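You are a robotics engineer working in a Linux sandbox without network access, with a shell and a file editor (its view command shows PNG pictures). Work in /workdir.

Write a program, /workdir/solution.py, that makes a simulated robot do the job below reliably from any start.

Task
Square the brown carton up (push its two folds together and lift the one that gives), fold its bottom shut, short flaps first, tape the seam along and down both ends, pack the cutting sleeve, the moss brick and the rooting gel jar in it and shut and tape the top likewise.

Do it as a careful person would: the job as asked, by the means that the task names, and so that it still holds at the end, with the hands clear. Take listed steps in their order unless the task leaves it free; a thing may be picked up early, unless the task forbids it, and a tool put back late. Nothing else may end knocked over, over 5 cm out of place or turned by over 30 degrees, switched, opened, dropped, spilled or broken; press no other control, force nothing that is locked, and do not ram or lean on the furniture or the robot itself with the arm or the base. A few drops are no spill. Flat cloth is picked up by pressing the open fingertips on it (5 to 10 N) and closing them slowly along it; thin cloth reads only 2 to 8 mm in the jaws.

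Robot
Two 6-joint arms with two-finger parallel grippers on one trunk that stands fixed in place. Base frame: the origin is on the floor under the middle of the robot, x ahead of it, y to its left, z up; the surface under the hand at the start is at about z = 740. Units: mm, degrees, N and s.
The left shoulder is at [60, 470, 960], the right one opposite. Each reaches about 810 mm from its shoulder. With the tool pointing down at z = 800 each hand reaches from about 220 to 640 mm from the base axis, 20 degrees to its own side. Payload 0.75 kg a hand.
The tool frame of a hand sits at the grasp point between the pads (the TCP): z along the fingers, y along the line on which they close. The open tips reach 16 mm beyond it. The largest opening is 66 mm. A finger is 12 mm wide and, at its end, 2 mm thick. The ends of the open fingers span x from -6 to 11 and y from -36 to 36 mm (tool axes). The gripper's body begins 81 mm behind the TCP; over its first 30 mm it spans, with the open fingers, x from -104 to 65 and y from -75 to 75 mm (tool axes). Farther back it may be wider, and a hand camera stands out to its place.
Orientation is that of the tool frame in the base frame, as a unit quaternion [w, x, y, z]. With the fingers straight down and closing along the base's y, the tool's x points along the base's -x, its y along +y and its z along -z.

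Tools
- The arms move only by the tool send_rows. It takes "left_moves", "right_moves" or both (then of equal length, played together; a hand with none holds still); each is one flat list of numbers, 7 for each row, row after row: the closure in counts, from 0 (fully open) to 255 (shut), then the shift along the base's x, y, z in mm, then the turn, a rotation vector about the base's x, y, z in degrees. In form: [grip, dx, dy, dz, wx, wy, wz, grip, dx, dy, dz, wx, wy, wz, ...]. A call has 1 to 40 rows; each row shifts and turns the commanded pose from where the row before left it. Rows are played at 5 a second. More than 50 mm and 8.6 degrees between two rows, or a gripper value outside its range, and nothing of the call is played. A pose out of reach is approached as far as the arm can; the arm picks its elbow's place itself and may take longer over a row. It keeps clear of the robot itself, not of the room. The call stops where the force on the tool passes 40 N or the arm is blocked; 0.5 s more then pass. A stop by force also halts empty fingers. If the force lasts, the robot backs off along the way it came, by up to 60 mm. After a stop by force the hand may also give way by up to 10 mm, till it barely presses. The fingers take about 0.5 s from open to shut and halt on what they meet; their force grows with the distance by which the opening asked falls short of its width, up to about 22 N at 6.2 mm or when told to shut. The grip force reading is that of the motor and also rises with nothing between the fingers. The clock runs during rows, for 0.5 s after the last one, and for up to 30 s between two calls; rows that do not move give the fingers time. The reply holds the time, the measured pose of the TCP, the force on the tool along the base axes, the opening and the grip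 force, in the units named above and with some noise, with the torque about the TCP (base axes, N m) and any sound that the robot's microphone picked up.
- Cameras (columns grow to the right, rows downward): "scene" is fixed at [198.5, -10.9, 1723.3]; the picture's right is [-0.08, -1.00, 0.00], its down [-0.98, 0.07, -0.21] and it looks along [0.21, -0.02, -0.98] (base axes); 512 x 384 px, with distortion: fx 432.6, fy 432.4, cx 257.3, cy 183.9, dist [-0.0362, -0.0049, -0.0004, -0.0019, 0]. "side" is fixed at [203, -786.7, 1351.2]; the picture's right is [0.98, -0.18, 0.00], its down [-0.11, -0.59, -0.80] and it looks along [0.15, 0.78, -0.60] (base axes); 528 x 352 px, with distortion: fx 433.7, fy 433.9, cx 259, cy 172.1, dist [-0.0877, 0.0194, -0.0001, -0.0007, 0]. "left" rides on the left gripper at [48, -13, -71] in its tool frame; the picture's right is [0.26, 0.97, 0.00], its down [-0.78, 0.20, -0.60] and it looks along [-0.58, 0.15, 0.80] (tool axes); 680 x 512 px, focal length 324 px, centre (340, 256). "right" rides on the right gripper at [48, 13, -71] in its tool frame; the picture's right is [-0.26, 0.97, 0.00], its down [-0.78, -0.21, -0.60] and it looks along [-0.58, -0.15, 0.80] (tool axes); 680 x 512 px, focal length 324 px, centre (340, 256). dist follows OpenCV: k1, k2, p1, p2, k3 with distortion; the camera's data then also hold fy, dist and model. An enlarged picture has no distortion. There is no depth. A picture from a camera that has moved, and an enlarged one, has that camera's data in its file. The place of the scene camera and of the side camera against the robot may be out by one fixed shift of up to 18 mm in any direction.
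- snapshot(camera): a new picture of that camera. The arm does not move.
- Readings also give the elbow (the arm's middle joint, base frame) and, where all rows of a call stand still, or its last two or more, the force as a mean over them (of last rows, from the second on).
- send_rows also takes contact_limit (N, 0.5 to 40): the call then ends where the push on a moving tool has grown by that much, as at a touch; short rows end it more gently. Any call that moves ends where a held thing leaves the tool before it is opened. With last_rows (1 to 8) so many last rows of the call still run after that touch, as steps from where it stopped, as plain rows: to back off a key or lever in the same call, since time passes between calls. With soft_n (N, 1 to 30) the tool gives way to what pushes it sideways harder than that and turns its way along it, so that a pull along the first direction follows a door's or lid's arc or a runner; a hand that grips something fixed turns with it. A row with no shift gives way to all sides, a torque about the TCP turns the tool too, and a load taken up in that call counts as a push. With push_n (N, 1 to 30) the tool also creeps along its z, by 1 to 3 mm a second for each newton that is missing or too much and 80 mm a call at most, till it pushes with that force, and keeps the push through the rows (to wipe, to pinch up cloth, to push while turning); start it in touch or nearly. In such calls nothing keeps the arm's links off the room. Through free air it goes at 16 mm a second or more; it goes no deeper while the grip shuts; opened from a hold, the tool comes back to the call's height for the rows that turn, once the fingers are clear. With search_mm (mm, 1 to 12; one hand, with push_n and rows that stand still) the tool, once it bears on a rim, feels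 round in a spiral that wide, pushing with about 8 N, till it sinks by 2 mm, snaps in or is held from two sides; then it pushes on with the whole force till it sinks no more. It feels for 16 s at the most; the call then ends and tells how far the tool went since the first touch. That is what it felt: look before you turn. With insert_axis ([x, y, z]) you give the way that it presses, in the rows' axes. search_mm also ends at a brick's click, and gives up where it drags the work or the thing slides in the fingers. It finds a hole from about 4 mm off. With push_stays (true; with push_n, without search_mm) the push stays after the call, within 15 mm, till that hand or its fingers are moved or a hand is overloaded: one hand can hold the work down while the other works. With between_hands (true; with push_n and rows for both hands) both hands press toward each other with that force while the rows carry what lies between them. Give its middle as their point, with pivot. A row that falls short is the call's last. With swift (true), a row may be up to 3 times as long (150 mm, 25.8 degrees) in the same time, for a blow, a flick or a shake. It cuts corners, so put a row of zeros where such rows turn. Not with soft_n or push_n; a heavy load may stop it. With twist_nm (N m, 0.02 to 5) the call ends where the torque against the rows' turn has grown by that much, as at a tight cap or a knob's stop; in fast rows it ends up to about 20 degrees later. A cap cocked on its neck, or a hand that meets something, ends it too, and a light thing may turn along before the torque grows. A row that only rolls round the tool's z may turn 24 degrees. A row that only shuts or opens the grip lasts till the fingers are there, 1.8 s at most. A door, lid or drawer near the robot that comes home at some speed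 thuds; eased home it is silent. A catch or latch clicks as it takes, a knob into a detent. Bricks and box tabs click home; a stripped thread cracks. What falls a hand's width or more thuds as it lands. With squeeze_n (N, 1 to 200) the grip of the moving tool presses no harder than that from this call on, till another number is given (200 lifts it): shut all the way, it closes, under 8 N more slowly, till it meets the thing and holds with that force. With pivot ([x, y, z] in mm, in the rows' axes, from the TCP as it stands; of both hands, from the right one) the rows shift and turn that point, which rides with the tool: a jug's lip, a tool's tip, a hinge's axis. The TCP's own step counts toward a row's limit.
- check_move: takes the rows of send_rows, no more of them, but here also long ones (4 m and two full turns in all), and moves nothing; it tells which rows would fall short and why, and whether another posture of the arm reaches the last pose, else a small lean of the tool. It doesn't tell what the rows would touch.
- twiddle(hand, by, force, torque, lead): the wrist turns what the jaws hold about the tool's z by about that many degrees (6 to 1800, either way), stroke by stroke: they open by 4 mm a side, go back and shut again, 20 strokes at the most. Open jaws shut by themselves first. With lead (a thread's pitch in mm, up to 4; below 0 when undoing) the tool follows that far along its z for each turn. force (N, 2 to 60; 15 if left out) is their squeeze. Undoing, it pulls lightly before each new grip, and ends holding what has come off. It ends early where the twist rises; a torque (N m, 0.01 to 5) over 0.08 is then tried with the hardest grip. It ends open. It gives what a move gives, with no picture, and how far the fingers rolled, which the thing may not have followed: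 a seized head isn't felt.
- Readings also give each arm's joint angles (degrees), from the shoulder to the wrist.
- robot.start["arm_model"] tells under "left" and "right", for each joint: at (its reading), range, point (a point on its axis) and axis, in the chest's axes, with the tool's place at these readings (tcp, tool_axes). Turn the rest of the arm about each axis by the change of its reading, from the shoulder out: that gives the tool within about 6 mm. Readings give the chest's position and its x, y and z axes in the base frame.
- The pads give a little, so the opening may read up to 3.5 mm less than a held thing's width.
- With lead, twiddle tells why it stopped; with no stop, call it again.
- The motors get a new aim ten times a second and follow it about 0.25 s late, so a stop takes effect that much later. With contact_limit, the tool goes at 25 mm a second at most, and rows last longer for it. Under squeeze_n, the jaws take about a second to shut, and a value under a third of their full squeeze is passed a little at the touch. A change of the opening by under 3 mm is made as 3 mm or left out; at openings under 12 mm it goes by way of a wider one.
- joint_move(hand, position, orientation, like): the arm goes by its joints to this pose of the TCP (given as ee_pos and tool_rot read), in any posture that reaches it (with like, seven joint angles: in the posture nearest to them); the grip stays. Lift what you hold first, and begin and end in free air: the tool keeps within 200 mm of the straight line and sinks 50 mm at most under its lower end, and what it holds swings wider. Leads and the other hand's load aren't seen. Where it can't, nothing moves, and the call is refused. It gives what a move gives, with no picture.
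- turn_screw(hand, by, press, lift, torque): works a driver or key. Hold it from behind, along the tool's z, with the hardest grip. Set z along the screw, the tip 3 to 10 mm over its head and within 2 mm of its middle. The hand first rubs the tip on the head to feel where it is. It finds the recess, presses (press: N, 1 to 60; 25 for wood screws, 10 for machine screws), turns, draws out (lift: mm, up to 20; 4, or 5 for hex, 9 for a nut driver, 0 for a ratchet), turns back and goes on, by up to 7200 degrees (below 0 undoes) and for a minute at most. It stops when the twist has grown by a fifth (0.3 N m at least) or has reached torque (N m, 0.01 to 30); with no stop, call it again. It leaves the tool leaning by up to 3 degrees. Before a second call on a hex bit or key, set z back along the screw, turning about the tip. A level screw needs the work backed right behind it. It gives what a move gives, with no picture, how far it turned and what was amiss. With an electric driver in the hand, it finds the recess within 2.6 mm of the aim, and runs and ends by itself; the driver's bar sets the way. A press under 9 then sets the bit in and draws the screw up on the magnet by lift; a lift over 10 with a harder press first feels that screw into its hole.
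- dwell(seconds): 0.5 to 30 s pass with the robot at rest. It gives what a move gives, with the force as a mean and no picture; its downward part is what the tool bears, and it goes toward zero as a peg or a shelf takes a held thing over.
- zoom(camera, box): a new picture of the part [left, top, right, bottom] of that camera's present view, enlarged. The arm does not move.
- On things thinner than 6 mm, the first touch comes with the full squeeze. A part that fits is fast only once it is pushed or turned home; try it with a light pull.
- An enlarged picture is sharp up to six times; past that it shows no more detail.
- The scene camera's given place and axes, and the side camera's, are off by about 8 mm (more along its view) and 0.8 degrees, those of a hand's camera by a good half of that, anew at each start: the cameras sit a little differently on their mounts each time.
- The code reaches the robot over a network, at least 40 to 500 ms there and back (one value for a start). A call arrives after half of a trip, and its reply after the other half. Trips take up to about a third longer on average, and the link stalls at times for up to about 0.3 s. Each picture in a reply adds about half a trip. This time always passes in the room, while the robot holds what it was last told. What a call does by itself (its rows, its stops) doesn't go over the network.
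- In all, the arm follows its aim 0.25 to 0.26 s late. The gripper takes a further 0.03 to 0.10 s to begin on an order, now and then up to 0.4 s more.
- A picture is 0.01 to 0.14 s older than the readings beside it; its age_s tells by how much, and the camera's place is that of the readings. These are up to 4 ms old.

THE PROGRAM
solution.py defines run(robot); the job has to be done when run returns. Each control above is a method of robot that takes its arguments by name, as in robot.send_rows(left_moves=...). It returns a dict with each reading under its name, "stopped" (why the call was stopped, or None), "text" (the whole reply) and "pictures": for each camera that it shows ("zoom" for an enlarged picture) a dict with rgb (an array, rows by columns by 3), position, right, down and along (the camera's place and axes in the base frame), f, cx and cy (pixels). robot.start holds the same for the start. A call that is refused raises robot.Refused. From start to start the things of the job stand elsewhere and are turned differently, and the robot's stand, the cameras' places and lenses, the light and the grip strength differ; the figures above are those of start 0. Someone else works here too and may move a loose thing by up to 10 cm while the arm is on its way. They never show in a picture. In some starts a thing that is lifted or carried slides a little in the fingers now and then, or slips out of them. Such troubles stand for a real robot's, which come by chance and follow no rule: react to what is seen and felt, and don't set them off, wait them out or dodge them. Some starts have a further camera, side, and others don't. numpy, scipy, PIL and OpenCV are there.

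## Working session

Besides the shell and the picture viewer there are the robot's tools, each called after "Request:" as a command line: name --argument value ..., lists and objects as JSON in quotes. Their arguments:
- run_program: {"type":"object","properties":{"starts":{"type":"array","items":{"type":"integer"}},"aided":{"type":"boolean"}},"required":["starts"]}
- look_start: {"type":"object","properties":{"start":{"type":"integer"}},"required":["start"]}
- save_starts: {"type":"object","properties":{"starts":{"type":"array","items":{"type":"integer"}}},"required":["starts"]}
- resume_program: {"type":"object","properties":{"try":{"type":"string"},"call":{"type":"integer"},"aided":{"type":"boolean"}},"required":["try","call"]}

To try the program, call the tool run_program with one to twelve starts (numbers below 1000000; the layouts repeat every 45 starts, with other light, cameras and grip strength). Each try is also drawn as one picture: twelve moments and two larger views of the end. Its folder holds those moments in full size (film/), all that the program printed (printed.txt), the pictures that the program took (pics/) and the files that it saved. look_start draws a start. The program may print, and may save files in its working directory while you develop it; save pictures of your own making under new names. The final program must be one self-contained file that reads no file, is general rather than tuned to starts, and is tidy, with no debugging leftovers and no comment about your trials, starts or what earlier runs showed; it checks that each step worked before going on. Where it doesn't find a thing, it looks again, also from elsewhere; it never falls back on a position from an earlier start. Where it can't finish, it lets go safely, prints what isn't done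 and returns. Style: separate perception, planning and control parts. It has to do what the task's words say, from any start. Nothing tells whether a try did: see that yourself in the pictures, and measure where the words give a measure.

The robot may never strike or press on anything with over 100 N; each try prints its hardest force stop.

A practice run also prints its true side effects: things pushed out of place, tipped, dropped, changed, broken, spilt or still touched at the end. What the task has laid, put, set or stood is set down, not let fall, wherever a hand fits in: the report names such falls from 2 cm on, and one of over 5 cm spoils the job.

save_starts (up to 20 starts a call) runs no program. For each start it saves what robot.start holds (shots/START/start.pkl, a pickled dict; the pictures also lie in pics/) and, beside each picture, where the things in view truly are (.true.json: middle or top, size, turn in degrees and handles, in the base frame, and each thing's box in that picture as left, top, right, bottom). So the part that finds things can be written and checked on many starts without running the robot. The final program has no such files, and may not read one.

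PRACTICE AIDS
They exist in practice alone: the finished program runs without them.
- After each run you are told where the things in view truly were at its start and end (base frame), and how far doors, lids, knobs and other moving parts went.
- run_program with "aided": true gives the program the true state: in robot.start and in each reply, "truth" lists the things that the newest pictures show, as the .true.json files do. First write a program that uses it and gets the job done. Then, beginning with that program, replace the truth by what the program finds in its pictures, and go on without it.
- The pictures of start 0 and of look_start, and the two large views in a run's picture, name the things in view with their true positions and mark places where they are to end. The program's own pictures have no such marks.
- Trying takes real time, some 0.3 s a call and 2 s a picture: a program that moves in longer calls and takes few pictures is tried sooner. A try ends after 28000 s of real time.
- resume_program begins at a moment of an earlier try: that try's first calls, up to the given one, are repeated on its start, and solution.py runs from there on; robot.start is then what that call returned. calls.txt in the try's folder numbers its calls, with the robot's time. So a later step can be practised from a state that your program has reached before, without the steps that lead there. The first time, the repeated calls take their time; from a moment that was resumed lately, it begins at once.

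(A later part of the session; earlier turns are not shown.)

```bash
cd /workdir && cat prog/55_plans.py
```

```text
# ======================================================================================
# Planning: where to work, and the waypoints of each operation
# ======================================================================================

PACKING_OFFSET = vec(0, 45, 0)
WORK = (*Good.SIZES, "carton", "table")


def plan_site(near):
    """Where the carton is to stand: between the hands, and well on the table."""
    site = vec(370, -15, TABLE)
    return site + vec(np.clip(100 - near.room(site), 0, 35), 0, 0)


def plan_taping_site(site, foot):
    """As far from the table's edge as the leaflet and the reach allow, since the gun might fall."""
    return site + vec(max(0, min(foot.room(site) - 175, 385 - site[0])), -38, 0)


def footprint(good):
    return good.boxes().corners()[0]


def in_the_way(good, site):
    return footprint(good)[:, 1].min() < site[1] + 200


class Grip(namedtuple("Grip", "tilt depth offset lean", defaults=(0, 0))):
    """A hold on a good, with the tips `depth` under its top and `offset` from its middle.

    The tool tilts along the good's length and, where the reach calls for it, leans across it.
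    """

    def on(self, good, lift=0.0):
        point = good.top + heading(good.yaw) * self.offset + up(lift - self.depth)
        return fingertip(point, Rz(good.yaw) @ Rx(self.lean) @ aim(0, self.tilt), grip_for(good.size[1] + 18))

    def hover(self, good):
        """From here the hand's camera shows the whole good."""
        way = self._replace(offset=min(self.offset, 35 - good.size[0] / 2)).on(good)
        return way.shifted(-way.R[:, 2] * 110)

    def descent(self, good):
        return [self.hover(good), self.on(good, self.depth + 12), self.on(good)]


def grips_on(good):
    """The plainest grips first; the later ones reach farther."""
    end = good.size[0] / 2 - 20
    return [Grip(tilt, 20, -min(offset, end), lean) for offset, lean in ((0, 0), (20, 0), (20, 10), (30, 18), (48, 18), (48, 27))
            for tilt in (15, 25, 35, 45)]


def guises(good):
    """The same good, given with each yaw that its shape allows."""
    yaws = range(-180, 91, 30) if good.round else [wrap(good.yaw + turn + 50) - 50 for turn in (0, 180)]
    return [good._replace(yaw=yaw) for yaw in yaws]


def laid_at(spot, good):
    """How a good ends up at a spot; a round one need not be turned."""
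    return good._replace(place=spot.place, yaw=good.yaw if good.round else spot.yaw)


def swing(grip, good, goal, lift):
    """The waypoints that carry a good over to lie above its goal."""
    return [grip.on(good._replace(place=good.place + share * (goal.place - good.place),
                                  yaw=good.yaw + share * (goal.yaw - good.yaw)), lift)._replace(grip=SHUT)
            for share in np.linspace(0, 1, 6)]


def plan_carry(grip, good, goal, carton):
    """Low over the table, or else over the carton."""
    line = np.linspace(good.place, goal.place, 12) + up(60)
    gaps = carton.boxes().distance(line)
    return swing(grip, good, goal, 45 if carton.lying or gaps.min() > min(110, gaps[0] - 5, gaps[-1] - 5) else 200)


def plan_pick(arm, room, good, grips, onward):
    """The grip with the most room and the least strain, the good's guise for it, and what is in its way.

    `onward(grip, good)` gives the waypoints that have to be reachable afterwards.
    """
    clearance, options = room.gauge(arm, good.size[1] + 18, ignore=[good.name]), []
    for (rank, grip), guise in itertools.product(enumerate(grips), guises(good)):
        way = grip.descent(guise) + onward(grip, guise)
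        if reachable({arm.hand: arm}, {arm.hand: way}):
            postures = np.array([arm.joints(point.p, point.R) for point in (*way[:3], way[-1])])
            tightness = 8 * np.maximum(0, 8 - clearance(postures[2:]).min(1)).sum() + 2 * max(map(strain, postures))
            options.append((5 * rank + 0.1 * abs(guise.yaw + 50) + tightness, grip, guise))
    if not options:
        raise Unreachable(f"the {good.name} lies out of reach")
    _, grip, guise = min(options, key=lambda option: option[0])
    return grip, guise, room.obstacle(arm, grip.descent(guise), [good.name, "table"])


def plan_parking(arm, room, good, others, site, bounds):
    """Free places for a good, the best first: out of the way, and with room for the fingers at its sides and at the others'."""

    def with_fingers(good):
        return good._replace(size=vec(*good.size) + (0, 0 if good.round else 40, 0))

    def outline(good):
        grid = np.array([(x, y, 0) for x in np.linspace(-1, 1, 7) for y in np.linspace(-1, 1, 5)])
        return good.place + up(10) + grid * good.size / 2 @ Rz(good.yaw).T

    def can_be_packed(good):
        way = STOWAGE[good.name].grip.descent(good)
        return reachable({arm.hand: arm}, {arm.hand: way}) and not room.obstacle(arm, way, WORK)

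    solid, spacious = (sum((each.boxes() for each in goods), Boxes()) for goods in (others, map(with_fingers, others)))
    options, wanted = [], min(560, bounds[2].middle[0] - 95) - 110 * list(Good.SIZES).index(good.name)
    for x, y, yaw in itertools.product(range(240, 585, 5), range(200, 330, 10), (0, -90, 90)):
        spot = good._replace(place=vec(x, y, TABLE), yaw=yaw)
        if not in_the_way(spot, site) and min(bound.room(outline(spot)).min() for bound in bounds) > 10:
            gap = min(solid.distance(outline(with_fingers(spot))).min(), spacious.distance(outline(spot)).min())
            if gap > 6:
                options.append((abs(x - wanted) + 4 * abs(y - site[1] - 270) + abs(yaw) + 30 * max(0, 14 - gap), spot))
    spots = []
    for _, spot in sorted(options, key=lambda option: option[0]):
        distinct = all(norm(spot.place - other.place) > 25 or spot.yaw != other.yaw for other in spots)
        if len(spots) < 16 and distinct and any(map(can_be_packed, guises(spot))):
            spots.append(spot)
    return spots


def plan_removal(arm, room, good, spots, carton):
    """The first of the spots that a good can be taken to, and the pick for it."""

    def onward(grip, guise):
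        return plan_carry(grip, guise, laid_at(spot, guise), carton) + [grip.on(laid_at(spot, guise))]

    for spot in spots:
        with contextlib.suppress(Unreachable):
            grip, guise, obstacle = plan_pick(arm, room, good, grips_on(good), onward)
            if not room.obstacle(arm, [grip.on(laid_at(spot, guise))], WORK):
                return spot, grip, guise, obstacle
    raise Unreachable(f"there is no way to put the {good.name} aside")


class Stowage(namedtuple("Stowage", "across floor yaw grip twist")):
    """A good's place in the upright carton, and how it gets there.

    All lie in the middle, clear of the short flaps' sweep. A good passes the flaps' edges turned by
    `twist`, and the hand stands straighter while its camera passes them.
    """

    def goal(self, good, carton):
        place = carton.at(0, -self.across, 0) * (1, 1, 0) + up(TABLE + Carton.CARD + 1 + self.floor)
        return good._replace(place=place, yaw=carton.yaw - 90 + self.yaw)

    def ways(self, good, carton):
        """From the pick over the flaps, and from there down."""
        goal = self.goal(good, carton)
        entry = goal._replace(place=goal.place - heading(carton.yaw - 90) * self.across / 3 - up(self.floor), yaw=goal.yaw + self.twist)
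        steep = self.grip._replace(tilt=self.grip.tilt - 7)
        over = [self.grip.on(good, 50), *swing(self.grip, good._replace(place=good.place + up(4)), entry, 195)]
        down = [self.grip.on(entry, 148), steep.on(goal, 112 - self.floor), steep.on(goal, 68 - self.floor),
                self.grip.on(goal, 30 - self.floor / 2), self.grip.on(goal, -1)]
        return [[way._replace(grip=SHUT) for way in part] for part in (over, down)]


STOWAGE = {"cutting sleeve": Stowage(0, 0, 0, Grip(26, 12, 34), -50),
           "moss brick": Stowage(27, 38, 0, Grip(21, 15, 8), 0),
           "rooting gel jar": Stowage(-44, 38, -172, Grip(17, 15, 0), 20)}


def plan_slide(arms, carton, goal):
    """Press on the flat carton and slide it to lie like `goal`; also gives how it ends.

    It takes both hands, and some sliding to and fro, to turn it. Where the left one does not reach, the right one only brings it nearer.
    """

    def ways(end, pins):
        stages = [Carton(True, carton.state + share * (end.state - carton.state)) for share in np.linspace(0, 1, 5)]
        if abs(end.yaw - carton.yaw) > 4:
            stages += [end.changed(y=end.place[1] + 35), end]

        def pin(hand, flat, height=None):
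            point = (flat.place + heading(flat.yaw) * pins[hand]) * (1, 1, 0) + up(TABLE + 10)
            return fingertip(point + up(height or -13 * arms[hand].give(point)), inward(hand, 0, 40))

        return {hand: [pin(hand, carton, 45), *(pin(hand, flat) for flat in stages), pin(hand, end, 45)] for hand in pins}, end

    both = ways(goal, {"left": -80, "right": 100})
    return both if reachable(arms, both[0]) else ways(goal.changed(yaw=carton.yaw), {"right": -10})


class Erection:
    """Squaring the flat carton: the left hand stops the left fold, the right one pushes and lifts the other.

    A fold only gives if it is pushed on its crease, so the right fingertip aims for that, or `raised` mm higher.
    """

    def __init__(self, carton, raised):
        carton = carton.changed(z=TABLE + Carton.CARD)
        self.yaw, self.axes = carton.yaw + 90, Rz(carton.yaw + 90)
        self.stop, self.hinge = carton.folds()[:2]
        self.crease = self.fold(carton.shear if carton.shear > 3.5 else 2) + up(raised)

    def fold(self, angle):
        """Where the right fold is when the walls have opened by `angle`."""
        return self.hinge + self.axes @ vec(0, -cosd(angle), sind(angle)) * Carton.SHORT

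    @staticmethod
    def tip(right_pose):
        p, R = right_pose
        return p + R @ vec(0, -JAW / 2, TIP)

    def closed_in(self, left_lag, right_pose):
        """By how much the hands have brought the two folds together."""
        span = self.tip(right_pose) - self.stop - left_lag * (1, 1, 0)
        return Carton.LONG + Carton.SHORT - norm((span @ self.axes)[1:])

    def left(self, out, height, tilt=25):
        R = aim(self.yaw + 90, -tilt)
        return fingertip(self.stop + self.axes @ vec(0, out + 7, height - Carton.CARD), R, OPEN)

    def right(self, point, tilt=25):
        return fingertip(point, inward("right", self.yaw, tilt), OPEN, -1)

    def near_fold(self, out, height):
        return self.right(self.crease + self.axes @ vec(0, -out, height))

    def pushing(self, angle, push):
        fold = self.fold(angle)
        return self.right(fold + unit(self.stop - fold) * push + self.axes @ vec(0, -4, 2))

    def bearing(self, angle, height):
        """Both right fingertips on the upper corner."""
        return self.right(self.fold(angle) + self.axes @ vec(0, 2, height), 0)

    def ways(self):
        return {"left": [self.left(10, 60), self.left(3, -10), self.left(3, -6, 38)],
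                "right": [self.near_fold(12, 52), self.pushing(45, 20), self.pushing(90, 18), self.bearing(133, -8)]}


def wall_pinch(carton, back=0.0):
    """The right hand's grip on the long wall numbered 2, through its upper flap.

    On its way there, `back` mm short of it, the hand comes from higher up, clear of the robot's own body.
    """
    middle = carton.centre + carton.R @ (carton.slant / 2 + vec(35, Carton.CARD / 2 + 0.22 * back, Carton.RIM + 6 + back))
    return Way(middle, carton.R @ Rx(-0.25 * back) @ frame([0, 0, -1], [1, 0, 0]))


def plan_stand_up(carton, goal):
    """The ways to the grip, with the carton through the air, and away from it."""
    start, end = wall_pinch(carton), wall_pinch(goal.changed(shear=carton.shear))
    corners = (carton.boxes().corners().reshape(-1, 3) - start.p) @ start.R
    turn, carry = rotation_vector(end.R @ start.R.T), []
    for share in np.linspace(0, 1, 11):
        p, R = start.p + share * (end.p - start.p), rotation(share * turn) @ start.R
        carry.append(Way(p + up(max(0, TABLE + 25 - (p + corners @ R.T)[:, 2].min())), R))
    ready = wall_pinch(carton, 100)._replace(grip=OPEN)
    return [ready, start], carry + [end.shifted(-up(2))], [end.shifted(up(45)), end.shifted(up(100) - vec(10, 40, 0))]


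def plan_spread(carton):
    """Each hand straddles a long flap and bends it outward, out of the short flaps' way."""
    carton = carton.facing(90)
    axes = {"left": Ry(-30) @ aim(-90, 25), "right": aim(90, 20)}
    return {hand: [fingertip(carton.at(0, -side * out, Carton.RIM + height), Rz(carton.yaw - 90) @ axes[hand], OPEN, -1)
                   for out, height in ((56, 100), (56, 55), (96, 52), (58, 55), (58, 100))] for hand, side in SIDE.items()}


def plan_short_flaps(carton, wanted):
    """Both hands straddle the end walls, and their inner fingers push the short flaps in: the ways in and out.

    The flaps spring back by half, so one that rests short of the angle `wanted` is pinched right against its wall.
    """
    carton = carton.facing(90)
    axes = Rz(carton.yaw + carton.shear - 180)
    inward, outward = {}, {}
    for hand, side in SIDE.items():
        crease = carton.at(side * Carton.LONG / 2, 0, Carton.LOW_RIM)

        def tip(inside, height, grip=OPEN):
            return fingertip(crease + axes @ vec(20, -side * inside, height), axes @ aim(0, 15), grip, -side)

        angle = carton.upper[2 - side]
        gap = 10 if angle < 45 else 5 if angle < wanted else 17
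        arc = [(-25, 115), (-25, 55), (0, 55), (25, 48), (42, 22), (42, 0), (40, -15), (35, -35)]
        inward[hand] = [*(tip(*place) for place in arc), tip(gap, -38, grip_for(gap + 4))]
        outward[hand] = [tip(*place) for place in ((35, -35), (42, 0), (42, 60), (10, 120))]
    return inward, outward


def plan_folding_order(carton):
    """Both short flaps at once, so that the pushes balance; else the hand at the one more bent first, to hold the carton."""
    left, right = carton.facing(90).upper[1::2]
    return [HANDS] if abs(left - right) < 15 else [(hand,) for hand in HANDS[::1 if left > right else -1]]


def plan_long_flaps(carton):
    """Each hand sets one finger on a long wall and tips the flap over with the other: the ways in and out."""
    carton = carton.facing(0)

    def ways(*places):
        return {hand: [fingertip(carton.at(0, side * (Carton.SHORT / 2 + Carton.CARD + out), Carton.RIM + height),
                                 inward(hand, carton.yaw, tilt), OPEN, side) for tilt, out, height in places]
                for hand, side in SIDE.items()}

    return (ways((85, 45, -15), (85, 0, -15), (75, -4, -15), (65, -5, -15), (55, -5, -17), (45, -4, -22),
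                 (40, -3, -35), (40, 0, -50), (40, 3, -62)),
            ways((40, 8, -20), (40, 30, 30), (40, 50, 70)))


SQUEEZE, LIFT = 8.0, 22.0


def clamping(tips, stages):
    """Both hands clamp the carton between their shut tips, take it through `stages`, and let go.

    `tips(hand, stage, out)` is the waypoint with the tips `out` off their wall.
    """
    first, last = stages[0], stages[-1]
    return {hand: [tips(hand, first, 35), tips(hand, first, 3), *(tips(hand, stage, -SQUEEZE) for stage in stages),
                   tips(hand, last, 3), tips(hand, last, 40)] for hand in HANDS}


def plan_turn(carton, place, yaw):
    """One stroke that takes the standing carton to `place` and turns it toward `yaw`; also gives how it ends.

    The wrists follow half of the turn; the one that comes near the robot leans back, to stay bent.
    """
    strokes = []
    for quarter, width in ((0, Carton.SHORT), (90, Carton.LONG))[carton.lying:]:
        start = wrap(carton.yaw - quarter, 180)
        turn = np.clip(start + np.clip(yaw - carton.yaw, -54, 54), -45, 45) - start
        strokes.append((abs(start) > 54, round(abs(yaw - carton.yaw - turn)), abs(start), start, turn, width))
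    *_, start, turn, width = min(strokes)
    goal = carton.changed(x=place[0], y=place[1], yaw=carton.yaw + turn)

    def tips(hand, stage, out):
        share, lift = stage
        angle, middle = start + share * turn, carton.centre + share * (goal.centre - carton.centre)
        point = middle + heading(angle + 90) * SIDE[hand] * (width / 2 + Carton.CARD + out) + up(10 + lift)
        lean = 0.42 * max(0, SIDE[hand] * start, SIDE[hand] * (start + turn))
        return fingertip(point, Rz(angle / 2) @ Ry(lean) @ inward(hand, 0, 40))

    return clamping(tips, [(0, 0), *((share, LIFT) for share in np.linspace(0, 1, 9)), (1, 0)]), goal


def plan_roll(carton, goal, turn):
    """One stroke that clamps the end walls and rolls the carton by a quarter `turn` about its length, onto `goal`."""
    start, end = carton.centre, goal.centre
    yaw = wrap(carton.yaw - 90, 180)
    held = -20 * carton.R[:, 2] @ Rz(yaw)
    corners = (carton.boxes().corners().reshape(-1, 3) - start) @ Rz(yaw)

    def tips(hand, stage, out):
        share, lift = stage
        axes = Rz(yaw * (1 - share))
        middle = start + share * (end - start)
        middle[2] = TABLE + lift - (corners @ Ry(turn * share).T)[:, 2].min()
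        point = middle + axes @ (Ry(turn * share) @ held + vec(0, SIDE[hand] * (Carton.LONG / 2 + Carton.CARD + out), 0))
        return fingertip(point, axes @ Ry(turn * (share - 0.5)) @ inward(hand, 0, 49))

    return clamping(tips, [(0, 0), *((share, LIFT) for share in np.linspace(0, 1, 13)), (1, 0)])


GUN_TILT = 38.5
HANGING = Gun(vec(2.5, -1.5, 15), Ry(10.3) @ frame([-1, 0, 0], [0, 0, 1]))


def plan_gun_lift(gun, tilt=GUN_TILT, spin=0, drag=0, ahead=0):
    """From over the handle down to it, and up again in an arc on which the gun pivots until it hangs.

    The tool grips `ahead` of the usual place, is rolled by `spin` and ends tilted by `tilt`.
    The gun's head is drawn back over the table by `drag`.
    """
    yaw, pitch, _ = gun.angles
    handle, foot = gun.at(vec(ahead, 0, 0)) - up(3), gun.at(vec(225, 0, 0)) - up(Gun.HALF_WIDTH)

    def holding(share, lift=0.0):
        grip = foot + rotation(heading(yaw + 90) * share * max(0, 70 - pitch)) @ (handle - foot)
        R = aim(yaw, share * tilt) @ Rz(spin)
        return Way(grip + up(lift) - heading(yaw) * drag * share ** 2 - R[:, 2] * 14, R)

    return [holding(0, 110), holding(0, 35), *map(holding, np.linspace(0, 1, 8)), holding(1, 45)]


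def plan_gun_tipping(place, roll, ahead):
    """Like a lift, for a gun that is gripped by its broad sides and so cannot pivot: the tool leans over with it."""

    def holding(lean, lift=4.0, back=0.0):
        R = aim(90, lean) @ Rz(-roll)
        return Way(place + up(lift + Gun.HALF_WIDTH * sind(lean)) - R[:, 2] * (246 - ahead + back), R)

    return [holding(70, 70, 110), holding(75, 4, 110), *map(holding, (75, 60, 45, 30, 15, 0)), holding(0, 30)]


class Rescue(namedtuple("Rescue", "room lift carry lay at_home")):
    """The ways to lift a dropped gun, to carry it clear and to lay it on its plate."""


def plan_gun_rescue(arm, clearance, gun, home):
    """The plainest rescue that leaves the hand room, or else the roomiest.

    A gun that cannot go home in one grip is laid on its plate, clear of everything, to be gripped anew.
    """
    yaw, _, roll = gun.angles
    roll = 90 * (round(roll / 90) % 4)
    spins, tilts = ((0, 180), (0,)) if roll % 180 else ((roll, 180 - roll), (GUN_TILT, 18, 0))
    clear = Gun.posed(vec(410, -525, 0), vec(0, 0, 0), 90).on_table()
    options = []
    for spin, ahead, drag, tilt, turn in itertools.product(spins, (0, 30), (0, 100, 200), tilts, (0, 360, -360)):
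        lift = plan_gun_lift(gun, tilt, spin, drag, ahead)
        if roll % 180:
            lay, end = plan_gun_tipping(clear.at(vec(225, 0, -Gun.HALF_WIDTH)), roll + spin, ahead), (90 + roll + spin, 0)
        else:
            lean = 56 - tilt if roll else tilt
            lay = plan_gun_lift(home if spin == roll else clear, lean, spin - roll, ahead=ahead)
            end = (home.angles[0], lean) if spin == roll else (-90, -lean)
        first = np.r_[lift[-1].p + up(25), end[0] + wrap(yaw + spin - end[0]) + turn, -tilt if spin else tilt]
        first[1] = min(first[1], -350)
        carry = [Way(stage[:3], aim(*stage[3:])) for stage in np.linspace(first, np.r_[lay[-1].p + up(25), end], 9)]
        if reachable({arm.hand: arm}, {arm.hand: lift + carry + lay[::-1]}):
            room = clearance(np.array([arm.joints(way.p, way.R) for way in lift])).min()
            options.append(Rescue(room, lift, carry, lay, spin == roll))
            if room > 10:
                break
    if not options:
        raise Unreachable("the tape gun lies out of reach")
    return max(options, key=lambda rescue: rescue.room)


def plan_giving_way(point, site, bounds):
    """The place for the standing carton, near the site, that is farthest from `point`."""
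    places = [site + (x, y, 0) for x in (0, 35, 70) for y in (-60, 0, 45) if not x or bounds[2].room(site + (x, y, 0)) > 100]
    return max(places, key=lambda place: Carton.standing(*place[:2], 90).boxes().distance(point))


def plan_hold_down(carton):
    """The left fingers press the long flaps shut near the left end: the ways down and up."""
    carton = carton.facing(90)

    def tips(height, opening):
        return fingertip(carton.at(85, 0, Carton.RIM + height), aim(carton.yaw + 180, 45), grip_for(opening))

    return ([tips(95, JAW), tips(40, JAW), tips(25, 58), tips(10, 50), tips(-5, 43), tips(-15, 43)],
            [tips(10, 43), tips(95, JAW)])


class Taping:
    """The right hand's ways for half a strip: from past the seam's middle to its right end, and down.

    Places are those of the roller's axle, along the seam and over the creases; `lean` is the handle's.
    """

    def __init__(self, carton, held, firmer=0.0):
        self.carton, self.held = carton.facing(90), held
        self.top, self.wall = 3 - firmer, -115 + firmer

    def roller(self, along, height, lean):
        axes = Rz(self.carton.yaw) @ Ry(-lean) @ frame([0, -1, 0], [0, 0, -1])
        R = axes @ self.held.R.T
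        return Way(self.carton.at(along, 0, Carton.RIM + height) - R @ self.held.at(Gun.ROLLER), R, SHUT)

    def ways(self, *places):
        return [self.roller(*place) for place in places]

    def arrive(self):
        return self.ways((-200, 45, 22), (-100, 50, 22), (12, 35, 22))

    def along(self):
        return self.ways((12, self.top, 22), (-122, self.top, 22), (-135, 10, 30), (-138, 0, 60), (-138, -15, 96))

    def down(self):
        """Up to the corner first; the carton gives way to the roller, so each stretch presses farther."""
        return self.ways((self.wall, -15, 96), (self.wall + 1, 6, 96), (-138, 6, 96), (-138, -12, 96),
                         (self.wall + 3, -12, 96), (self.wall + 5.5, -29, 92), (self.wall + 8, -45, 88))

    def tear(self):
        return self.ways((-140, -45, 88), (-170, -25, 88), (-230, -10, 80))

    def leave(self):
        """Low over the table, until the gun hangs again."""
        low = TABLE - self.carton.centre[2] - Carton.RIM
        return self.ways((-260, low + 85, 55), (-290, low + 60, 22))
```

```bash
cd /workdir && cat prog/50_motion.py | sed -n 1,140p; cat dev/harness.py
```

```text
# ======================================================================================
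# Planning: free space, ways through it, and places to look from
# ======================================================================================

class Way(namedtuple("Way", "p R grip", defaults=(None, None, None))):
    """A waypoint of a tool; what is left out stays as it was."""

    def after(self, last):
        return Way(*(old if new is None else new for new, old in zip(self, last)))

    def shifted(self, by):
        return self._replace(p=self.p + by)


def fingertip(point, R, grip=SHUT, finger=0):
    """The waypoint that puts the tips' middle, or the tip on the side `finger`, at `point`."""
    return Way(point - R @ vec(0, finger * opening_of(grip) / 2, TIP), R, grip)


def aim(azimuth, tilt):
    """The tool leaning to point toward `azimuth`, with its body's bulky side that way and its jaws across."""
    return Rz(azimuth) @ Ry(-tilt) @ DOWN


def inward(hand, yaw, tilt):
    """The tool leaning to point toward the other hand, its jaws in the plane of the lean."""
    return Rz(yaw) @ Rx(-tilt * SIDE[hand]) @ DOWN


def opening_of(grip):
    return JAW * (1 - grip / SHUT)


def grip_for(opening):
    return float(np.clip(SHUT * (1 - opening / JAW), OPEN, SHUT))


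def joint_tracks(arms, starts, ways, step, turn):
    """Straight lines through each hand's waypoints, in step, as rows of joint angles and grip."""
    last, tracks = dict(starts), {hand: [] for hand in ways}
    for i in range(max(map(len, ways.values()))):
        ends = {hand: way[min(i, len(way) - 1)].after(last[hand]) for hand, way in ways.items()}
        turns = {hand: rotation_vector(end.R @ last[hand].R.T) for hand, end in ends.items()}
        count = int(max(max(norm(end.p - last[hand].p) / step, norm(turns[hand]) / turn)
                        for hand, end in ends.items()) - 1e-6) + 1
        for hand, end in ends.items():
            p, R, grip = last[hand]
            for share in np.arange(1, count + 1) / count:
                q = arms[hand].joints(p + (end.p - p) * share, rotation(turns[hand] * share) @ R)
                tracks[hand].append(np.r_[q, grip + (end.grip - grip) * share])
        last.update(ends)
    tracks = {hand: np.array(track) for hand, track in tracks.items()}
    for hand, track in tracks.items():
        if np.abs(np.diff(track[:, :6], axis=0)).max(initial=0) > 45:
            raise Unreachable(f"the {hand} wrist would have to swing round")
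    return tracks


def reachable(arms, ways):
    """Whether the arms can follow these waypoints."""
    try:
        joint_tracks(arms, {hand: way[0].after(Way(grip=OPEN)) for hand, way in ways.items()}, ways, 40, 15)
    except Unreachable:
        return False
    return True


class Room:
    """What the arms keep clear of."""

    def __init__(self):
        self.edges = [Bound(vec(200, 0, TABLE), 180)]
        self.things = {
            "table": block((-500, -1500, 0), (1500, 1500, TABLE)),
            "trunk": block((-500, -700, 0), (200, 700, 830)) + block((-500, -60, 0), (-120, 60, 1800)),
            "back": block((585, -1500, 0), (1500, 1500, 1010)) + block((640, -1500, 0), (1500, 1500, 1800)),
            "unknown": block((0, -1500, 0), (1500, 1500, TABLE + 70)),
        }

    def furnish(self, near, left, foot):
        """Replace the cautious guesses by the table's edges and the leaflet, which leans back from its foot."""
        self.edges = [near, left]
        del self.things["unknown"]
        leaflet = block((0, -225, 0), (200, 225, 340)).placed(foot.middle, Rz(foot.facing) @ Ry(30))
        self.things["back"] = leaflet + block((660, -1500, 1050), (1500, 1500, 1800))
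        self.things["clutter"] = block((foot.middle[0] + 40, -1500, 0), (1500, 1500, 830))

    def gauge(self, arm, opening, other_arm=None, ignore=()):
        """A function that gives the clearance of each of the arm's parts, in each of some postures."""
        boxes = sum((boxes for name, boxes in self.things.items() if name not in ignore), Boxes())

        def clearance(q):
            centres, radii = arm.balls(np.atleast_2d(q)[:, :6], opening)
            gap = boxes.distance(centres)
            if other_arm is not None:
                apart = norm(centres[:, :, None] - other_arm[0], axis=3) - other_arm[1]
                gap = np.minimum(gap, apart.min(2) - 15)
            return gap - radii

        return clearance

    def obstacle(self, arm, ways, ignore):
        """The name of the thing that the arm would run into at some waypoints, if any; slim fingers may pass close by a good."""
        centres, radii = arm.balls(np.array([arm.joints(way.p, way.R) for way in ways]), opening_of(ways[0].grip))
        gap, name = min(((boxes.distance(centres) - radii).min() + 11 * (name in Good.SIZES), name)
                        for name, boxes in self.things.items() if name not in ignore)
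        return name if gap < 6 else None


LEVER = vec(9, 9, 7, 3.5, 3.5, 2)


def stride(a, b):
    """Roughly how far, in mm, the hand's parts move between two postures."""
    return norm((b - a) * LEVER, axis=-1)


def strain(q):
    """By how many degrees in all the joints are beyond the range in which the arm follows well."""
    return np.abs(q - np.clip(q, Arm.EASY_LOW, Arm.EASY_HIGH)).sum()


def joint_line(a, b, step):
    return np.linspace(a, b, int(stride(a, b) / step) + 2)[1:]


def plan_escape(arm, q, clearance, margin):
    """Postures that lead from `q` the shortest way to where the arm has room."""
    path, probes = [q], np.vstack([np.diag(4 / LEVER), np.diag(-4 / LEVER)])

    def crowding(postures):
        return (np.maximum(margin - clearance(postures), 0) ** 2).sum(1)

    while len(path) < 10 and crowding(path[-1])[0] > 30:
        ahead, behind = crowding(path[-1] + probes).reshape(2, 6)
        step = np.clip(path[-1] + 12 * unit(behind - ahead) / LEVER, arm.LOW, arm.HIGH)
        if crowding(step)[0] > 0.97 * crowding(path[-1])[0]:
            break
        path.append(step)
    return path
# ---------------- dev harness
import os, sys, pickle, time, traceback, base64
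np.set_printoptions(precision=1, suppress=True, linewidth=200)
_log=None
def print(*a):
    global _log
    if os.path.exists('.link'):
        if _log is None: _log=open('log.txt','a',buffering=1)
        _log.write(' '.join(str(x) for x in a)+'\n')
    else: sys.stdout.write(' '.join(str(x) for x in a)+'\n')
class Spy:
    def __init__(s,r,n=0): s.r=r; s.n=n; s.start=r.start; s.Refused=r.Refused; s.truth={}; s.fresh={}; s.upd(r.start)
    def upd(s,r):
        if r.get('truth'): s.fresh={t['name'].replace('brown carton ',''):t for t in r['truth']}; s.truth.update(s.fresh)
    def __getattr__(s,k):
        f=getattr(s.r,k)
        def g(**kw):
            if k=='send_rows' and DROP and DROP[0] in DROP[2].laden and DROP[0]+'_moves' in kw:
                key=DROP[0]+'_moves'; n=len(kw[key])//7
                if n>=DROP[1]:
                    m=DROP[1]; kw[key]=kw[key][:7*m]+[0]*7*2+[255,0,0,0,0,0,0]; kw[key]=kw[key][-280:]; r=dict(f(**kw)); s.n+=1
                    r['stopped']=f'stopped in row {m} ({DROP[0]} hand): the held thing left the tool; INJECTED'; print(f'[{s.n}] DROPPED at',DROP[2].pose(DROP[0])[0].round(),'->',np.round(r[DROP[0]+'_ee_pos'])); DROP.clear(); return r
                DROP[1]-=n
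            r=f(**kw); s.n+=1; s.upd(r)
            if r.get('stopped'): print(f'[{s.n}] STOPPED',r['stopped'][:200])
            if 'thud' in r['text']: print(f'[{s.n}] thud')
            return r
        return g
SPY=None
DROP=[]
RESUMES=[]
def vdump(v): return dict(rgb=cv2.imencode('.png',v.rgb)[1],hidden=cv2.imencode('.png',v.hidden)[1],floor=cv2.imencode('.png',v.floor.astype(np.uint8))[1],**{k:x for k,x in v.__dict__.items() if k not in('rgb','image','hidden','arm','floor')},arm=v.arm.__dict__)
def keep(name,views,**more): pickle.dump(dict(views=[vdump(v) for v in views],truth=SPY.truth,**more),open(f'k_{name}.pkl','wb'))
def plain(o):
    if isinstance(o,dict): return {k:plain(v) for k,v in o.items()}
    if isinstance(o,list): return [plain(v) for v in o]
    if isinstance(o,tuple): return ('@nt',type(o).__name__,[plain(v) for v in o]) if hasattr(o,'_fields') else tuple(plain(v) for v in o)
    if isinstance(o,Arm) and plain.short: return ('@arm',o.hand)
    if type(o).__name__ in globals() and globals()[type(o).__name__] is type(o): return ('@obj',type(o).__name__,plain({k:v for k,v in o.__dict__.items() if k not in('robot','reply','rig')}))
    return o
def unplain(o,arms):
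    if isinstance(o,dict): return {k:unplain(v,arms) for k,v in o.items()}
    if isinstance(o,list): return [unplain(v,arms) for v in o]
    if isinstance(o,tuple):
        if o and isinstance(o[0],str) and o[0]=='@nt': return globals()[o[1]](*unplain(o[2],arms))
        if o and isinstance(o[0],str) and o[0]=='@arm': return arms[o[1]]
        if o and isinstance(o[0],str) and o[0]=='@obj': x=object.__new__(globals()[o[1]]); x.__dict__.update(unplain(o[2],arms)); return x
        return tuple(unplain(v,arms) for v in o)
    return o
def save(job,tag,done):
    plain.short=False; A=plain(job.rig.arms); plain.short=True
    pickle.dump(dict(arms=A,rig=plain(job.rig),job=plain(job),n=SPY.n,done=done,truth=SPY.truth,gauge=GAUGE),open(f'st_{tag}.pkl','wb'))
def truth_line(all=False):
    o=[]
    for n,t in sorted(SPY.fresh.items()):
        if n.endswith("wall") or "leaflet" in n: continue
        if "now" in t:
            if abs(t['now'])>=0.5: o.append(''.join(w[0] if w not in('back','bottom') else w[:2] for w in n.split())+f"={t['now']:.0f}")
        elif 'yaw' in t and 'centre' in t and 'tilt' in t: o.append(f"{n.split()[-1]}{[int(x) for x in t['centre']]} y{t['yaw']:.0f} t{t['tilt']:.0f}")
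    return ' '.join(o)
def peek(tag=''):
    SPY.snapshot(camera='scene'); print(f'[{SPY.n}]',tag,'| TRUE',truth_line())
def lags(rig,*a): print(f'[{SPY.n}]',*a,*[f"{h[0]} lag {rig.lag(h)} w {rig.opening(h)}" for h in HANDS])
GAUGE=[]
def gauge(job=None):
    if not GAUGE:
        t=SPY.truth['brown carton']; GAUGE.extend((vec(*t['centre'][:2],0),job.carton.place*(1,1,0),job.carton.yaw-t['yaw'])); print('gauge',GAUGE[1]-GAUGE[0],round(GAUGE[2],1))
    a,b,w=GAUGE; return lambda p:Rz(w)@(vec(*p)-a)+b
def true_carton(like):
    """the truth as a Carton numbered like `like`"""
    T=SPY.fresh; g=gauge(); t=T.get('brown carton')
    if t is None or (like.lying and like.upper[0]>45): return None
    p=g(t['centre'])
    if like.lying: return like.changed(x=p[0],y=p[1],z=p[2]+1.75,yaw=t['yaw']+GAUGE[2],shear=T.get('left wall',T.get('right wall',{'now':np.nan}))['now'])
    if abs(t['tilt']-90)>20: return None
    yaw=like.yaw+wrap(t['yaw']+GAUGE[2]-like.yaw,180); s=np.sign((like.centre-p)@heading(yaw+90)); c=p+s*(heading(yaw+like.shear)*75+heading(yaw+90)*1.75)
    U=np.full(4,np.nan); D=U.copy()
    for n,f in T.items():
        if 'flap' in n:
            l=(g(f['pivot'])-c)@Rz(yaw); i=(0 if l[1]<0 else 2) if n.split()[0] in('front','back') else (1 if l[0]>0 else 3); (U if l[2]>0 else D)[i]=f['now']
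    return like.changed(x=c[0],y=c[1],z=c[2],yaw=yaw,upper=U,lower=D)
def true_held(p,R):
    t=SPY.truth['red tape gun']; g=gauge(); c=g(t['centre'])
    d=unit(c-g(t['handles'][0])); z=unit(np.cross(d,R[:,1])); G=np.c_[d,np.cross(z,d),z]@Rz(-10.9); return Gun(R.T@(c+G@vec(-81.3,-17.9,0)-p),R.T@G)
def aided(): return bool(SPY.truth) and bool(GAUGE)
def after(owner,name):
    def deco(log):
        f=owner[name] if isinstance(owner,dict) else getattr(owner,name)
        def g(*a,**k):
            r=f(*a,**k)
            try: log(r,*a,**k)
            except Exception as e: print('log error',name,repr(e))
            return r
        owner.__setitem__(name,g) if isinstance(owner,dict) else setattr(owner,name,g)
    return deco
def before(owner,name):
    f=getattr(owner,name)
    def g(self,*a,**k):
        print(f'[{SPY.n}] >',name,*[x for x in a if isinstance(x,(str,int,float))]); return f(self,*a,**k)
    setattr(owner,name,g)
for _n in 'put_aside stow slide_flat turn roll fold_short_flaps fold_flaps lift_gun return_gun tape_half stand_up open_up recover'.split(): before(Job,_n)
G=globals()
@after(G,'locate_carton')
def _(r,views,guesses):
    carton,share=r; t=None
    if aided(): SPY.snapshot(camera='scene'); t=true_carton(carton)
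    keep(f'o{SPY.n}',views,guesses=[(g.lying,g.state) for g in guesses],true=None if t is None else (t.lying,t.state),est=(carton.lying,carton.state))
    if t is None: print(f'[{SPY.n}] EST',int(carton.lying),carton.state[[0,1,2,3,6]],carton.upper,round(share,2),truth_line() if aided() else ''); return
    e=(carton.state-t.state)[[0,1,2,3,6]]; f=carton.upper-t.upper
    print(f'[{SPY.n}] EST',int(carton.lying),carton.state[[0,1,2,3,6]],carton.upper,round(share,2),*(('ERR',e,f) if np.abs(e).max()>3 or np.nanmax(np.abs(f))>4 else ()))
@after(G,'has_moved')
def _(r,views,carton):
    keep(f'h{SPY.n}',views,guess=(carton.lying,carton.state),said=r)
    if r: print(f'[{SPY.n}] MOVED')
@after(G,'find_good')
def _(r,name,size,views,middle,reach,screens=None):
    good,score=r; t=SPY.truth.get(name) or next((v for k,v in SPY.truth.items() if name in k),None)
    keep(f'f{SPY.n}_{name.split()[-1]}',views,args=(name,size,middle,reach),screens=None if screens is None else list(screens))
    print(f'[{SPY.n}]',name.split()[-1],good.place,round(good.yaw,1),round(score,2),*(('err',(good.place-gauge()(t['centre']))[:2],round(wrap(good.yaw-t['yaw']-GAUGE[2],180),1),'z',t['centre'][2],'tilt',t['tilt']) if aided() and t else ()))
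@after(G,'fit_gun')
def _(r,views,guess=None,free=False):
    gun,score=r; t=SPY.truth.get('red tape gun'); keep(f'u{SPY.n}',views)
    if gun is None: return print('no gun')
    print(f'[{SPY.n}] gun',gun.p,gun.angles,round(score,2),*(('err',gun.at(vec(81.3,17.9,0))-gauge()(t['centre'])) if aided() and t else ()))
@after(G,'find_held_gun')
def _(r,view,tool,guess):
    held,score=r; H=None
    if aided(): SPY.snapshot(camera='scene'); H=true_held(*tool)
    keep(f'g{SPY.n}',[view],held=None if H is None else tuple(H),tool=tool,guess=tuple(guess))
    print(f'[{SPY.n}] held',held.p,held.at(Gun.ROLLER),round(score,2),*(('true',H.p,H.at(Gun.ROLLER)) if H else ()))
@after(G,'bare_length')
def _(r,view,carton,side):
    keep(f'b{SPY.n}',[view],carton=(carton.lying,carton.state),side=side); print(f'[{SPY.n}] bare',r)
@after(Job,'observe')
def _(r,job):
    if not job.rig.laden: save(job,f'c{SPY.n}',STEP[0])
STEP=[0]
TRACE=[0]
@after(Rig,'play')
def _(r,rig,tracks,*a,**k):
    for h in tracks:
        d=rig.q(h)-rig.drives[h].goal
        if np.abs(d).max()>6: print(f'[{SPY.n}] OFF',h,'q',rig.q(h).round(),'goal',rig.drives[h].goal.round())
    if TRACE[0]:
        line=' '.join(f"{h[0]} p{rig.goal(h).p.round().astype(int)} lag{rig.lag(h).round().astype(int)} F{np.round(rig.reply[h+'_wrist_force']).astype(int)} w{rig.opening(h):.0f}" for h in tracks)+' '+','.join(sorted(set(rig.heard))); rig.heard.clear()
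        if TRACE[0]>1 and SPY.truth:
            SPY.snapshot(camera='scene'); t=SPY.truth['brown carton']; w=SPY.fresh.get('left wall',SPY.fresh.get('right wall',{'now':np.nan}))['now']
            line+=f" | {gauge()(t['centre']).round().astype(int)} y{t['yaw']:.0f} t{t['tilt']:.0f} s{w:.0f}"
        print(f'[{SPY.n}]',line)
def run(robot):
    global SPY,T0
    T0=time.time(); R=min(RESUMES,key=lambda r:abs(r['time']-robot.start['time_s']),default=None); SPY=Spy(robot,R['n'] if R else 0); done=0
    if R:
        arms=unplain(R['arms'],None); job=unplain(R['job'],arms); job.rig=job.scene.rig=unplain(R['rig'],arms); job.rig.robot=SPY; job.rig.reply=robot.start
        job.__dict__.setdefault('gun_astray',False); job.gun_home=job.gun_home or job.scene.gun; done=R['done']; SPY.truth={**R['truth'],**SPY.truth} if SPY.truth or robot.start.get('truth') is not None else {}; GAUGE.extend(R['gauge'])
    else: job=Job(SPY)
    try:
        if 'experiment' in globals() and R: return experiment(job)
        for i,(name,what) in enumerate(Job.STEPS):
            if i<done: continue
            STEP[0]=i; print('##',what,'call',SPY.n,'t',round(time.time()-T0),'robot t',job.rig.reply.get('time_s'))
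            getattr(job,name)()
            if i==0 and SPY.truth: gauge(job)
            save(job,f'{i:02d}',i+1)
            if i==globals().get('UNTIL'): break
        else: job.rig.rest(); print('## ALL DONE call',SPY.n,'t',round(time.time()-T0))
        if 'experiment' in globals(): experiment(job)
    except Exception:
        print("## FAILED\n"+"\n".join(l for l in traceback.format_exc().splitlines() if "~~" not in l and "^^" not in l)[-700:]); peek('error')
```

```bash
cd /workdir && grep -n -i -B12 -A8 "force" runs/119_start44/log.txt | cut -c1-220 | head -90; ls runs | tail -30
```

```text
1-## find the things call 0 t 0 robot t 0.0
2-[71] EST 1 [ 426.7 -143.4  744.3  -90.     1.9] [-0.1  0.   0.2  0.7] 0.92 
3-[84] sleeve [557. 122. 740.] 90.0 0.68
4-[84] brick [458.  123.5 740. ] 90.0 0.79
5-[84] jar [356.5 122.5 740. ] 0.0 0.8
6-[89] gun [ 387.4 -574.4  769. ] [ 0. -0.  0.] 0.87
7-[95] gun [ 388.7 -574.9  769. ] [ 0. -0.  0.] 0.87
8-gauge [-3.3  1.6  0. ] -0.0
9-## make room for the carton call 95 t 202 robot t 212.2
10-[95] > put_aside cutting sleeve
11-[99] sleeve [558. 120. 740.] 90.0 0.51 err [ 1.2 -1.5] 0.0 z 759.0 tilt 0
12:[103] STOPPED stopped in row 1 (left hand): the force on the tool passed its limit at 40 N (the readings are from after the stop); the commanded pose is now the measured one
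13:Trying to put the goods aside: stopped in row 1 (left hand): the force on the tool passed its limit at 40 N (the readings are from after the stop); the commanded pose is now the measured one.
14-[103] > recover
15-[108] OFF left q [58. 36. 40. 10. 78. 30.] goal [58. 35. 46. 12. 74. 29.]
16-[113] EST 1 [ 427.2 -143.   744.4  -90.1    1.9] [0.1 0.  0.1 0.7] 0.92
17-[117] sleeve [602.5 152.  740. ] 91.0 0.75 err [-1.4  0.5] 0.0 z 759.0 tilt 0
18-[117] sleeve [601.5 152.  740. ] 90.5 0.61 err [-2.4  0.5] -0.5 z 759.0 tilt 0
19-[117] > put_aside cutting sleeve
20-[121] sleeve [604. 150. 740.] 91.0 0.52 err [ 0.1 -1.5] 0.0 z 759.0 tilt 0
21-Trying to put the goods aside: the left arm's joints do not allow [604. 157. 773.].
112_start22
113_start24
113_start25
113_start27
113_start29
113_start30
113_start31
113_start32
113_start34
113_start35
113_start36
113_start37
113_start38
114_start37
115_start37
116_start37
117_start37
118_start37
119_start38
119_start40
119_start42
119_start43
119_start44
119_start55
119_start67
119_start73
119_start78
119_start79
119_start82
119_start90
```

```bash
cd /workdir && cat prog/20_arm.py | sed -n 1,119p; grep -n "do not allow" -B4 -A6 runs/119_start73/log.txt | cut -c1-200; sed -n 21,30p runs/119_start44/log.txt | cut -c1-200
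```

```text
# ======================================================================================
# Models: the arms
# ======================================================================================

class Arm:
    """Kinematics of one arm. Joint angles are always those that the motors read.

    `errors` holds what lies between the readings and the truth: joint offsets, the camera's
    mount, the arm's base, and each joint's give under the arm's weight.
    """

    UPPER, CRANK, FORE, HAND = np.hypot(300, 60), atand(60, 300), 300.0, 199.8
    LOW = vec(-170, -100, 32, -172, 20, -172)
    HIGH = vec(170, 66, 172, 172, 123, 172)
    EASY_LOW, EASY_HIGH = vec(-100, -85, 45, -135, 32, -160), vec(100, 54, 142, 135, 112, 160)
    ERROR_SPREAD = np.r_[0.7, 0.7, 1.0, 2.5, 2.5, 2.5, 4, 4, 4, 0.5, 0.5, 0.5,
                         4, 4, 8, 0.4, 0.4, 0.4, 0.01, 0.6, 0.6, 1.0, 1.0, 0.01]

    def __init__(self, hand, start):
        self.hand, self.mirror = hand, -SIDE[hand]
        self.shoulder = vec(*start["chest position"]) + start["arm_model"][hand]["point"][1]
        self.errors = np.zeros(24)
        picture = start["pictures"][hand]
        p, R = self.nominal(self.reading(start))
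        self.eye = (picture["position"] - p) @ R
        self.eye_axes = R.T @ frame(picture["along"], picture["right"])

    def reading(self, reply):
        return np.delete(vec(*reply[self.hand + "_joint angles"]), 2)

    def links(self, q):
        """Elbow, wrist, and the axes of base, forearm and tool of the ideal arm."""
        base = Rz(self.mirror * q[..., 0])
        elbow = self.shoulder + (base @ Ry(q[..., 1] + self.CRANK))[..., 2] * self.UPPER
        fore = base @ Ry(q[..., 1] + q[..., 2]) @ Rz(self.mirror * q[..., 3])
        tool = fore @ Ry(q[..., 4]) @ Rz(self.mirror * q[..., 5])
        return elbow, elbow + fore[..., 2] * self.FORE, base, fore, tool

    def nominal(self, q):
        _, wrist, _, _, tool = self.links(q)
        return wrist + tool[..., 2] * self.HAND, tool

    def solve(self, p, R):
        """Joint angles of the ideal arm for a tool pose, elbow up and wrist bent forward."""
        w = p - R[:, 2] * self.HAND - self.shoulder
        cosine = (w @ w - self.UPPER ** 2 - self.FORE ** 2) / (2 * self.UPPER * self.FORE)
        if abs(cosine) > 1:
            raise Unreachable(f"the {self.hand} arm does not reach {p.round()}")
        bend = np.degrees(np.arccos(cosine))
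        rise = atand(norm(w[:2]), w[2]) - atand(self.FORE * sind(bend), self.UPPER + self.FORE * cosine)
        swing = atand(w[1], w[0])
        M = (Rz(swing) @ Ry(rise + bend)).T @ R
        return vec(self.mirror * swing, rise - self.CRANK, bend + self.CRANK,
                   self.mirror * atand(M[1, 2], M[0, 2]), atand(norm(M[:2, 2]), M[2, 2]),
                   self.mirror * atand(M[2, 1], -M[2, 0]))

    def levers(self, q):
        """The share of the arm's weight that each joint bears."""
        elbow, wrist, base, fore, tool = self.links(q)
        hand = wrist + tool[..., 2] * 100

        def lever(axis, reach):
            return (axis[..., 1] * reach[..., 0] - axis[..., 0] * reach[..., 1]) / 400

        none = np.zeros(q.shape[:-1])
        return np.stack([none, lever(base[..., 1], 0.4 * elbow + 0.6 * hand - self.shoulder),
                         lever(base[..., 1], 0.7 * (hand - elbow)),
                         lever(fore[..., 2] * self.mirror, hand - wrist),
                         lever(fore[..., 1], hand - wrist), none], axis=-1)

    def give(self, point):
        """By how many mm the tool at `point` gives to each newton of an upright push."""
        return norm((point - self.shoulder)[:2]) ** 2 / 4e5

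    def pose(self, q, errors=None):
        """Where the tool truly is at these readings."""
        e = self.errors if errors is None else errors
        p, R = self.nominal(q + e[:6] + e[18:] * self.levers(q))
        tilt = rotation(e[15:18])
        return (p - self.shoulder) @ tilt.T + self.shoulder + e[12:15], tilt @ R

    def mount(self, errors=None):
        e = self.errors if errors is None else errors
        return self.eye + e[6:9], rotation(e[9:12]) @ self.eye_axes

    def camera(self, q, errors=None):
        (p, R), (eye, axes) = self.pose(q, errors), self.mount(errors)
        return p + R @ eye, R @ axes

    def joints(self, p, R):
        """The readings at which the tool truly has this pose."""
        e = self.errors
        tilt = rotation(e[15:18])
        q = self.solve((p - self.shoulder - e[12:15]) @ tilt + self.shoulder, tilt.T @ R)
        q = q - e[:6] - e[18:] * self.levers(q - e[:6])
        if (q < self.LOW).any() or (q > self.HIGH).any():
            raise Unreachable(f"the {self.hand} arm's joints do not allow {p.round()}")
        return q

    def balls(self, q, opening):
        """Spheres that cover the arm in each posture of `q`: their centres and radii."""
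        jaw = opening / 2
        finger = [(2, 1, 10, 6), (2, 4, -3, 9)]
        finger += [(s * x, *rest) for s in (-1, 1) for x, *rest in ((8, 8, -20, 10), (15, 12, -40, 11), (19, 14, -62, 13))]
        hand = [(x, s * (jaw + out), z, r) for s in (-1, 1) for x, out, z, r in finger]
        hand += [(8, y, -96, 23) for y in (-56, -28, 0, 28, 56)]
        hand += [(0, 0, -130, 32), (0, 0, -165, 32), (0, 0, -200, 38), (-40, 0, -128, 20),
                 (-66, 0, -116, 26), (-86, 0, -128, 27), (*self.eye[:2] + [4, 0], -86, 18), (35, 0, -110, 18)]
        hand = np.array(hand)
        p, R = self.pose(q)
        elbow = self.links(q + self.errors[:6])[0]
        wrist = p - R[:, :, 2] * self.HAND
        share = np.linspace(0, 0.86, 7)[:, None]
        centres = [p[:, None] + hand[:, :3] @ R.transpose(0, 2, 1),
                   elbow[:, None] + share * (wrist - elbow)[:, None],
                   elbow[:, None] + share[1:5] * (self.shoulder - elbow)[:, None]]
        return np.concatenate(centres, axis=1), np.r_[hand[:, 3], 50, [38] * 6, [45] * 4]


8-gauge [6.1 0.4 0. ] 0.5
9-## make room for the carton call 94 t 195 robot t 195.7
10-[94] > put_aside cutting sleeve
11-[98] sleeve [610.5 151.  740. ] 93.0 0.59 err [1.7 1.3] -0.5 z 759.0 tilt 0
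12:Trying to put the goods aside: the left arm's joints do not allow [610. 158. 773.].
13-[100] > recover
14-[109] EST 1 [468.1 -90.1 743.6 -63.5   1.8] [ 1.1  0.  -1.9 -0.7] 0.98
15-[113] sleeve [611. 150. 740.] 93.0 0.73 err [2.2 0.3] -0.5 z 759.0 tilt 0
16-[113] sleeve [610. 151. 740.] 93.0 0.6 err [1.2 1.3] -0.5 z 759.0 tilt 0
17-[113] > put_aside cutting sleeve
18-[118] sleeve [611. 150. 740.] 93.0 0.61 err [2.2 0.3] -0.5 z 759.0 tilt 0
Trying to put the goods aside: the left arm's joints do not allow [604. 157. 773.].
[123] > recover
[132] EST 1 [ 426.4 -143.2  745.6  -89.9    1.9] [0.3 0.  0.1 0.6] 0.95
[136] sleeve [603.5 152.  740. ] 91.0 0.75 err [-0.4  0.5] 0.0 z 759.0 tilt 0
[136] sleeve [602.5 152.  740. ] 90.5 0.64 err [-1.4  0.5] -0.5 z 759.0 tilt 0
[136] > put_aside cutting sleeve
[140] sleeve [604. 150. 740.] 91.0 0.52 err [ 0.1 -1.5] 0.0 z 759.0 tilt 0
[157] sleeve [558. 249. 740.] 0.0 0.56 err [0.1 0.5] -1.0 z 759.0 tilt 0
[157] > put_aside moss brick
[162] brick [457.5 123.  740. ] 89.0 0.82 err [0.7 1.4] -1.0 z 756.0 tilt 0
```

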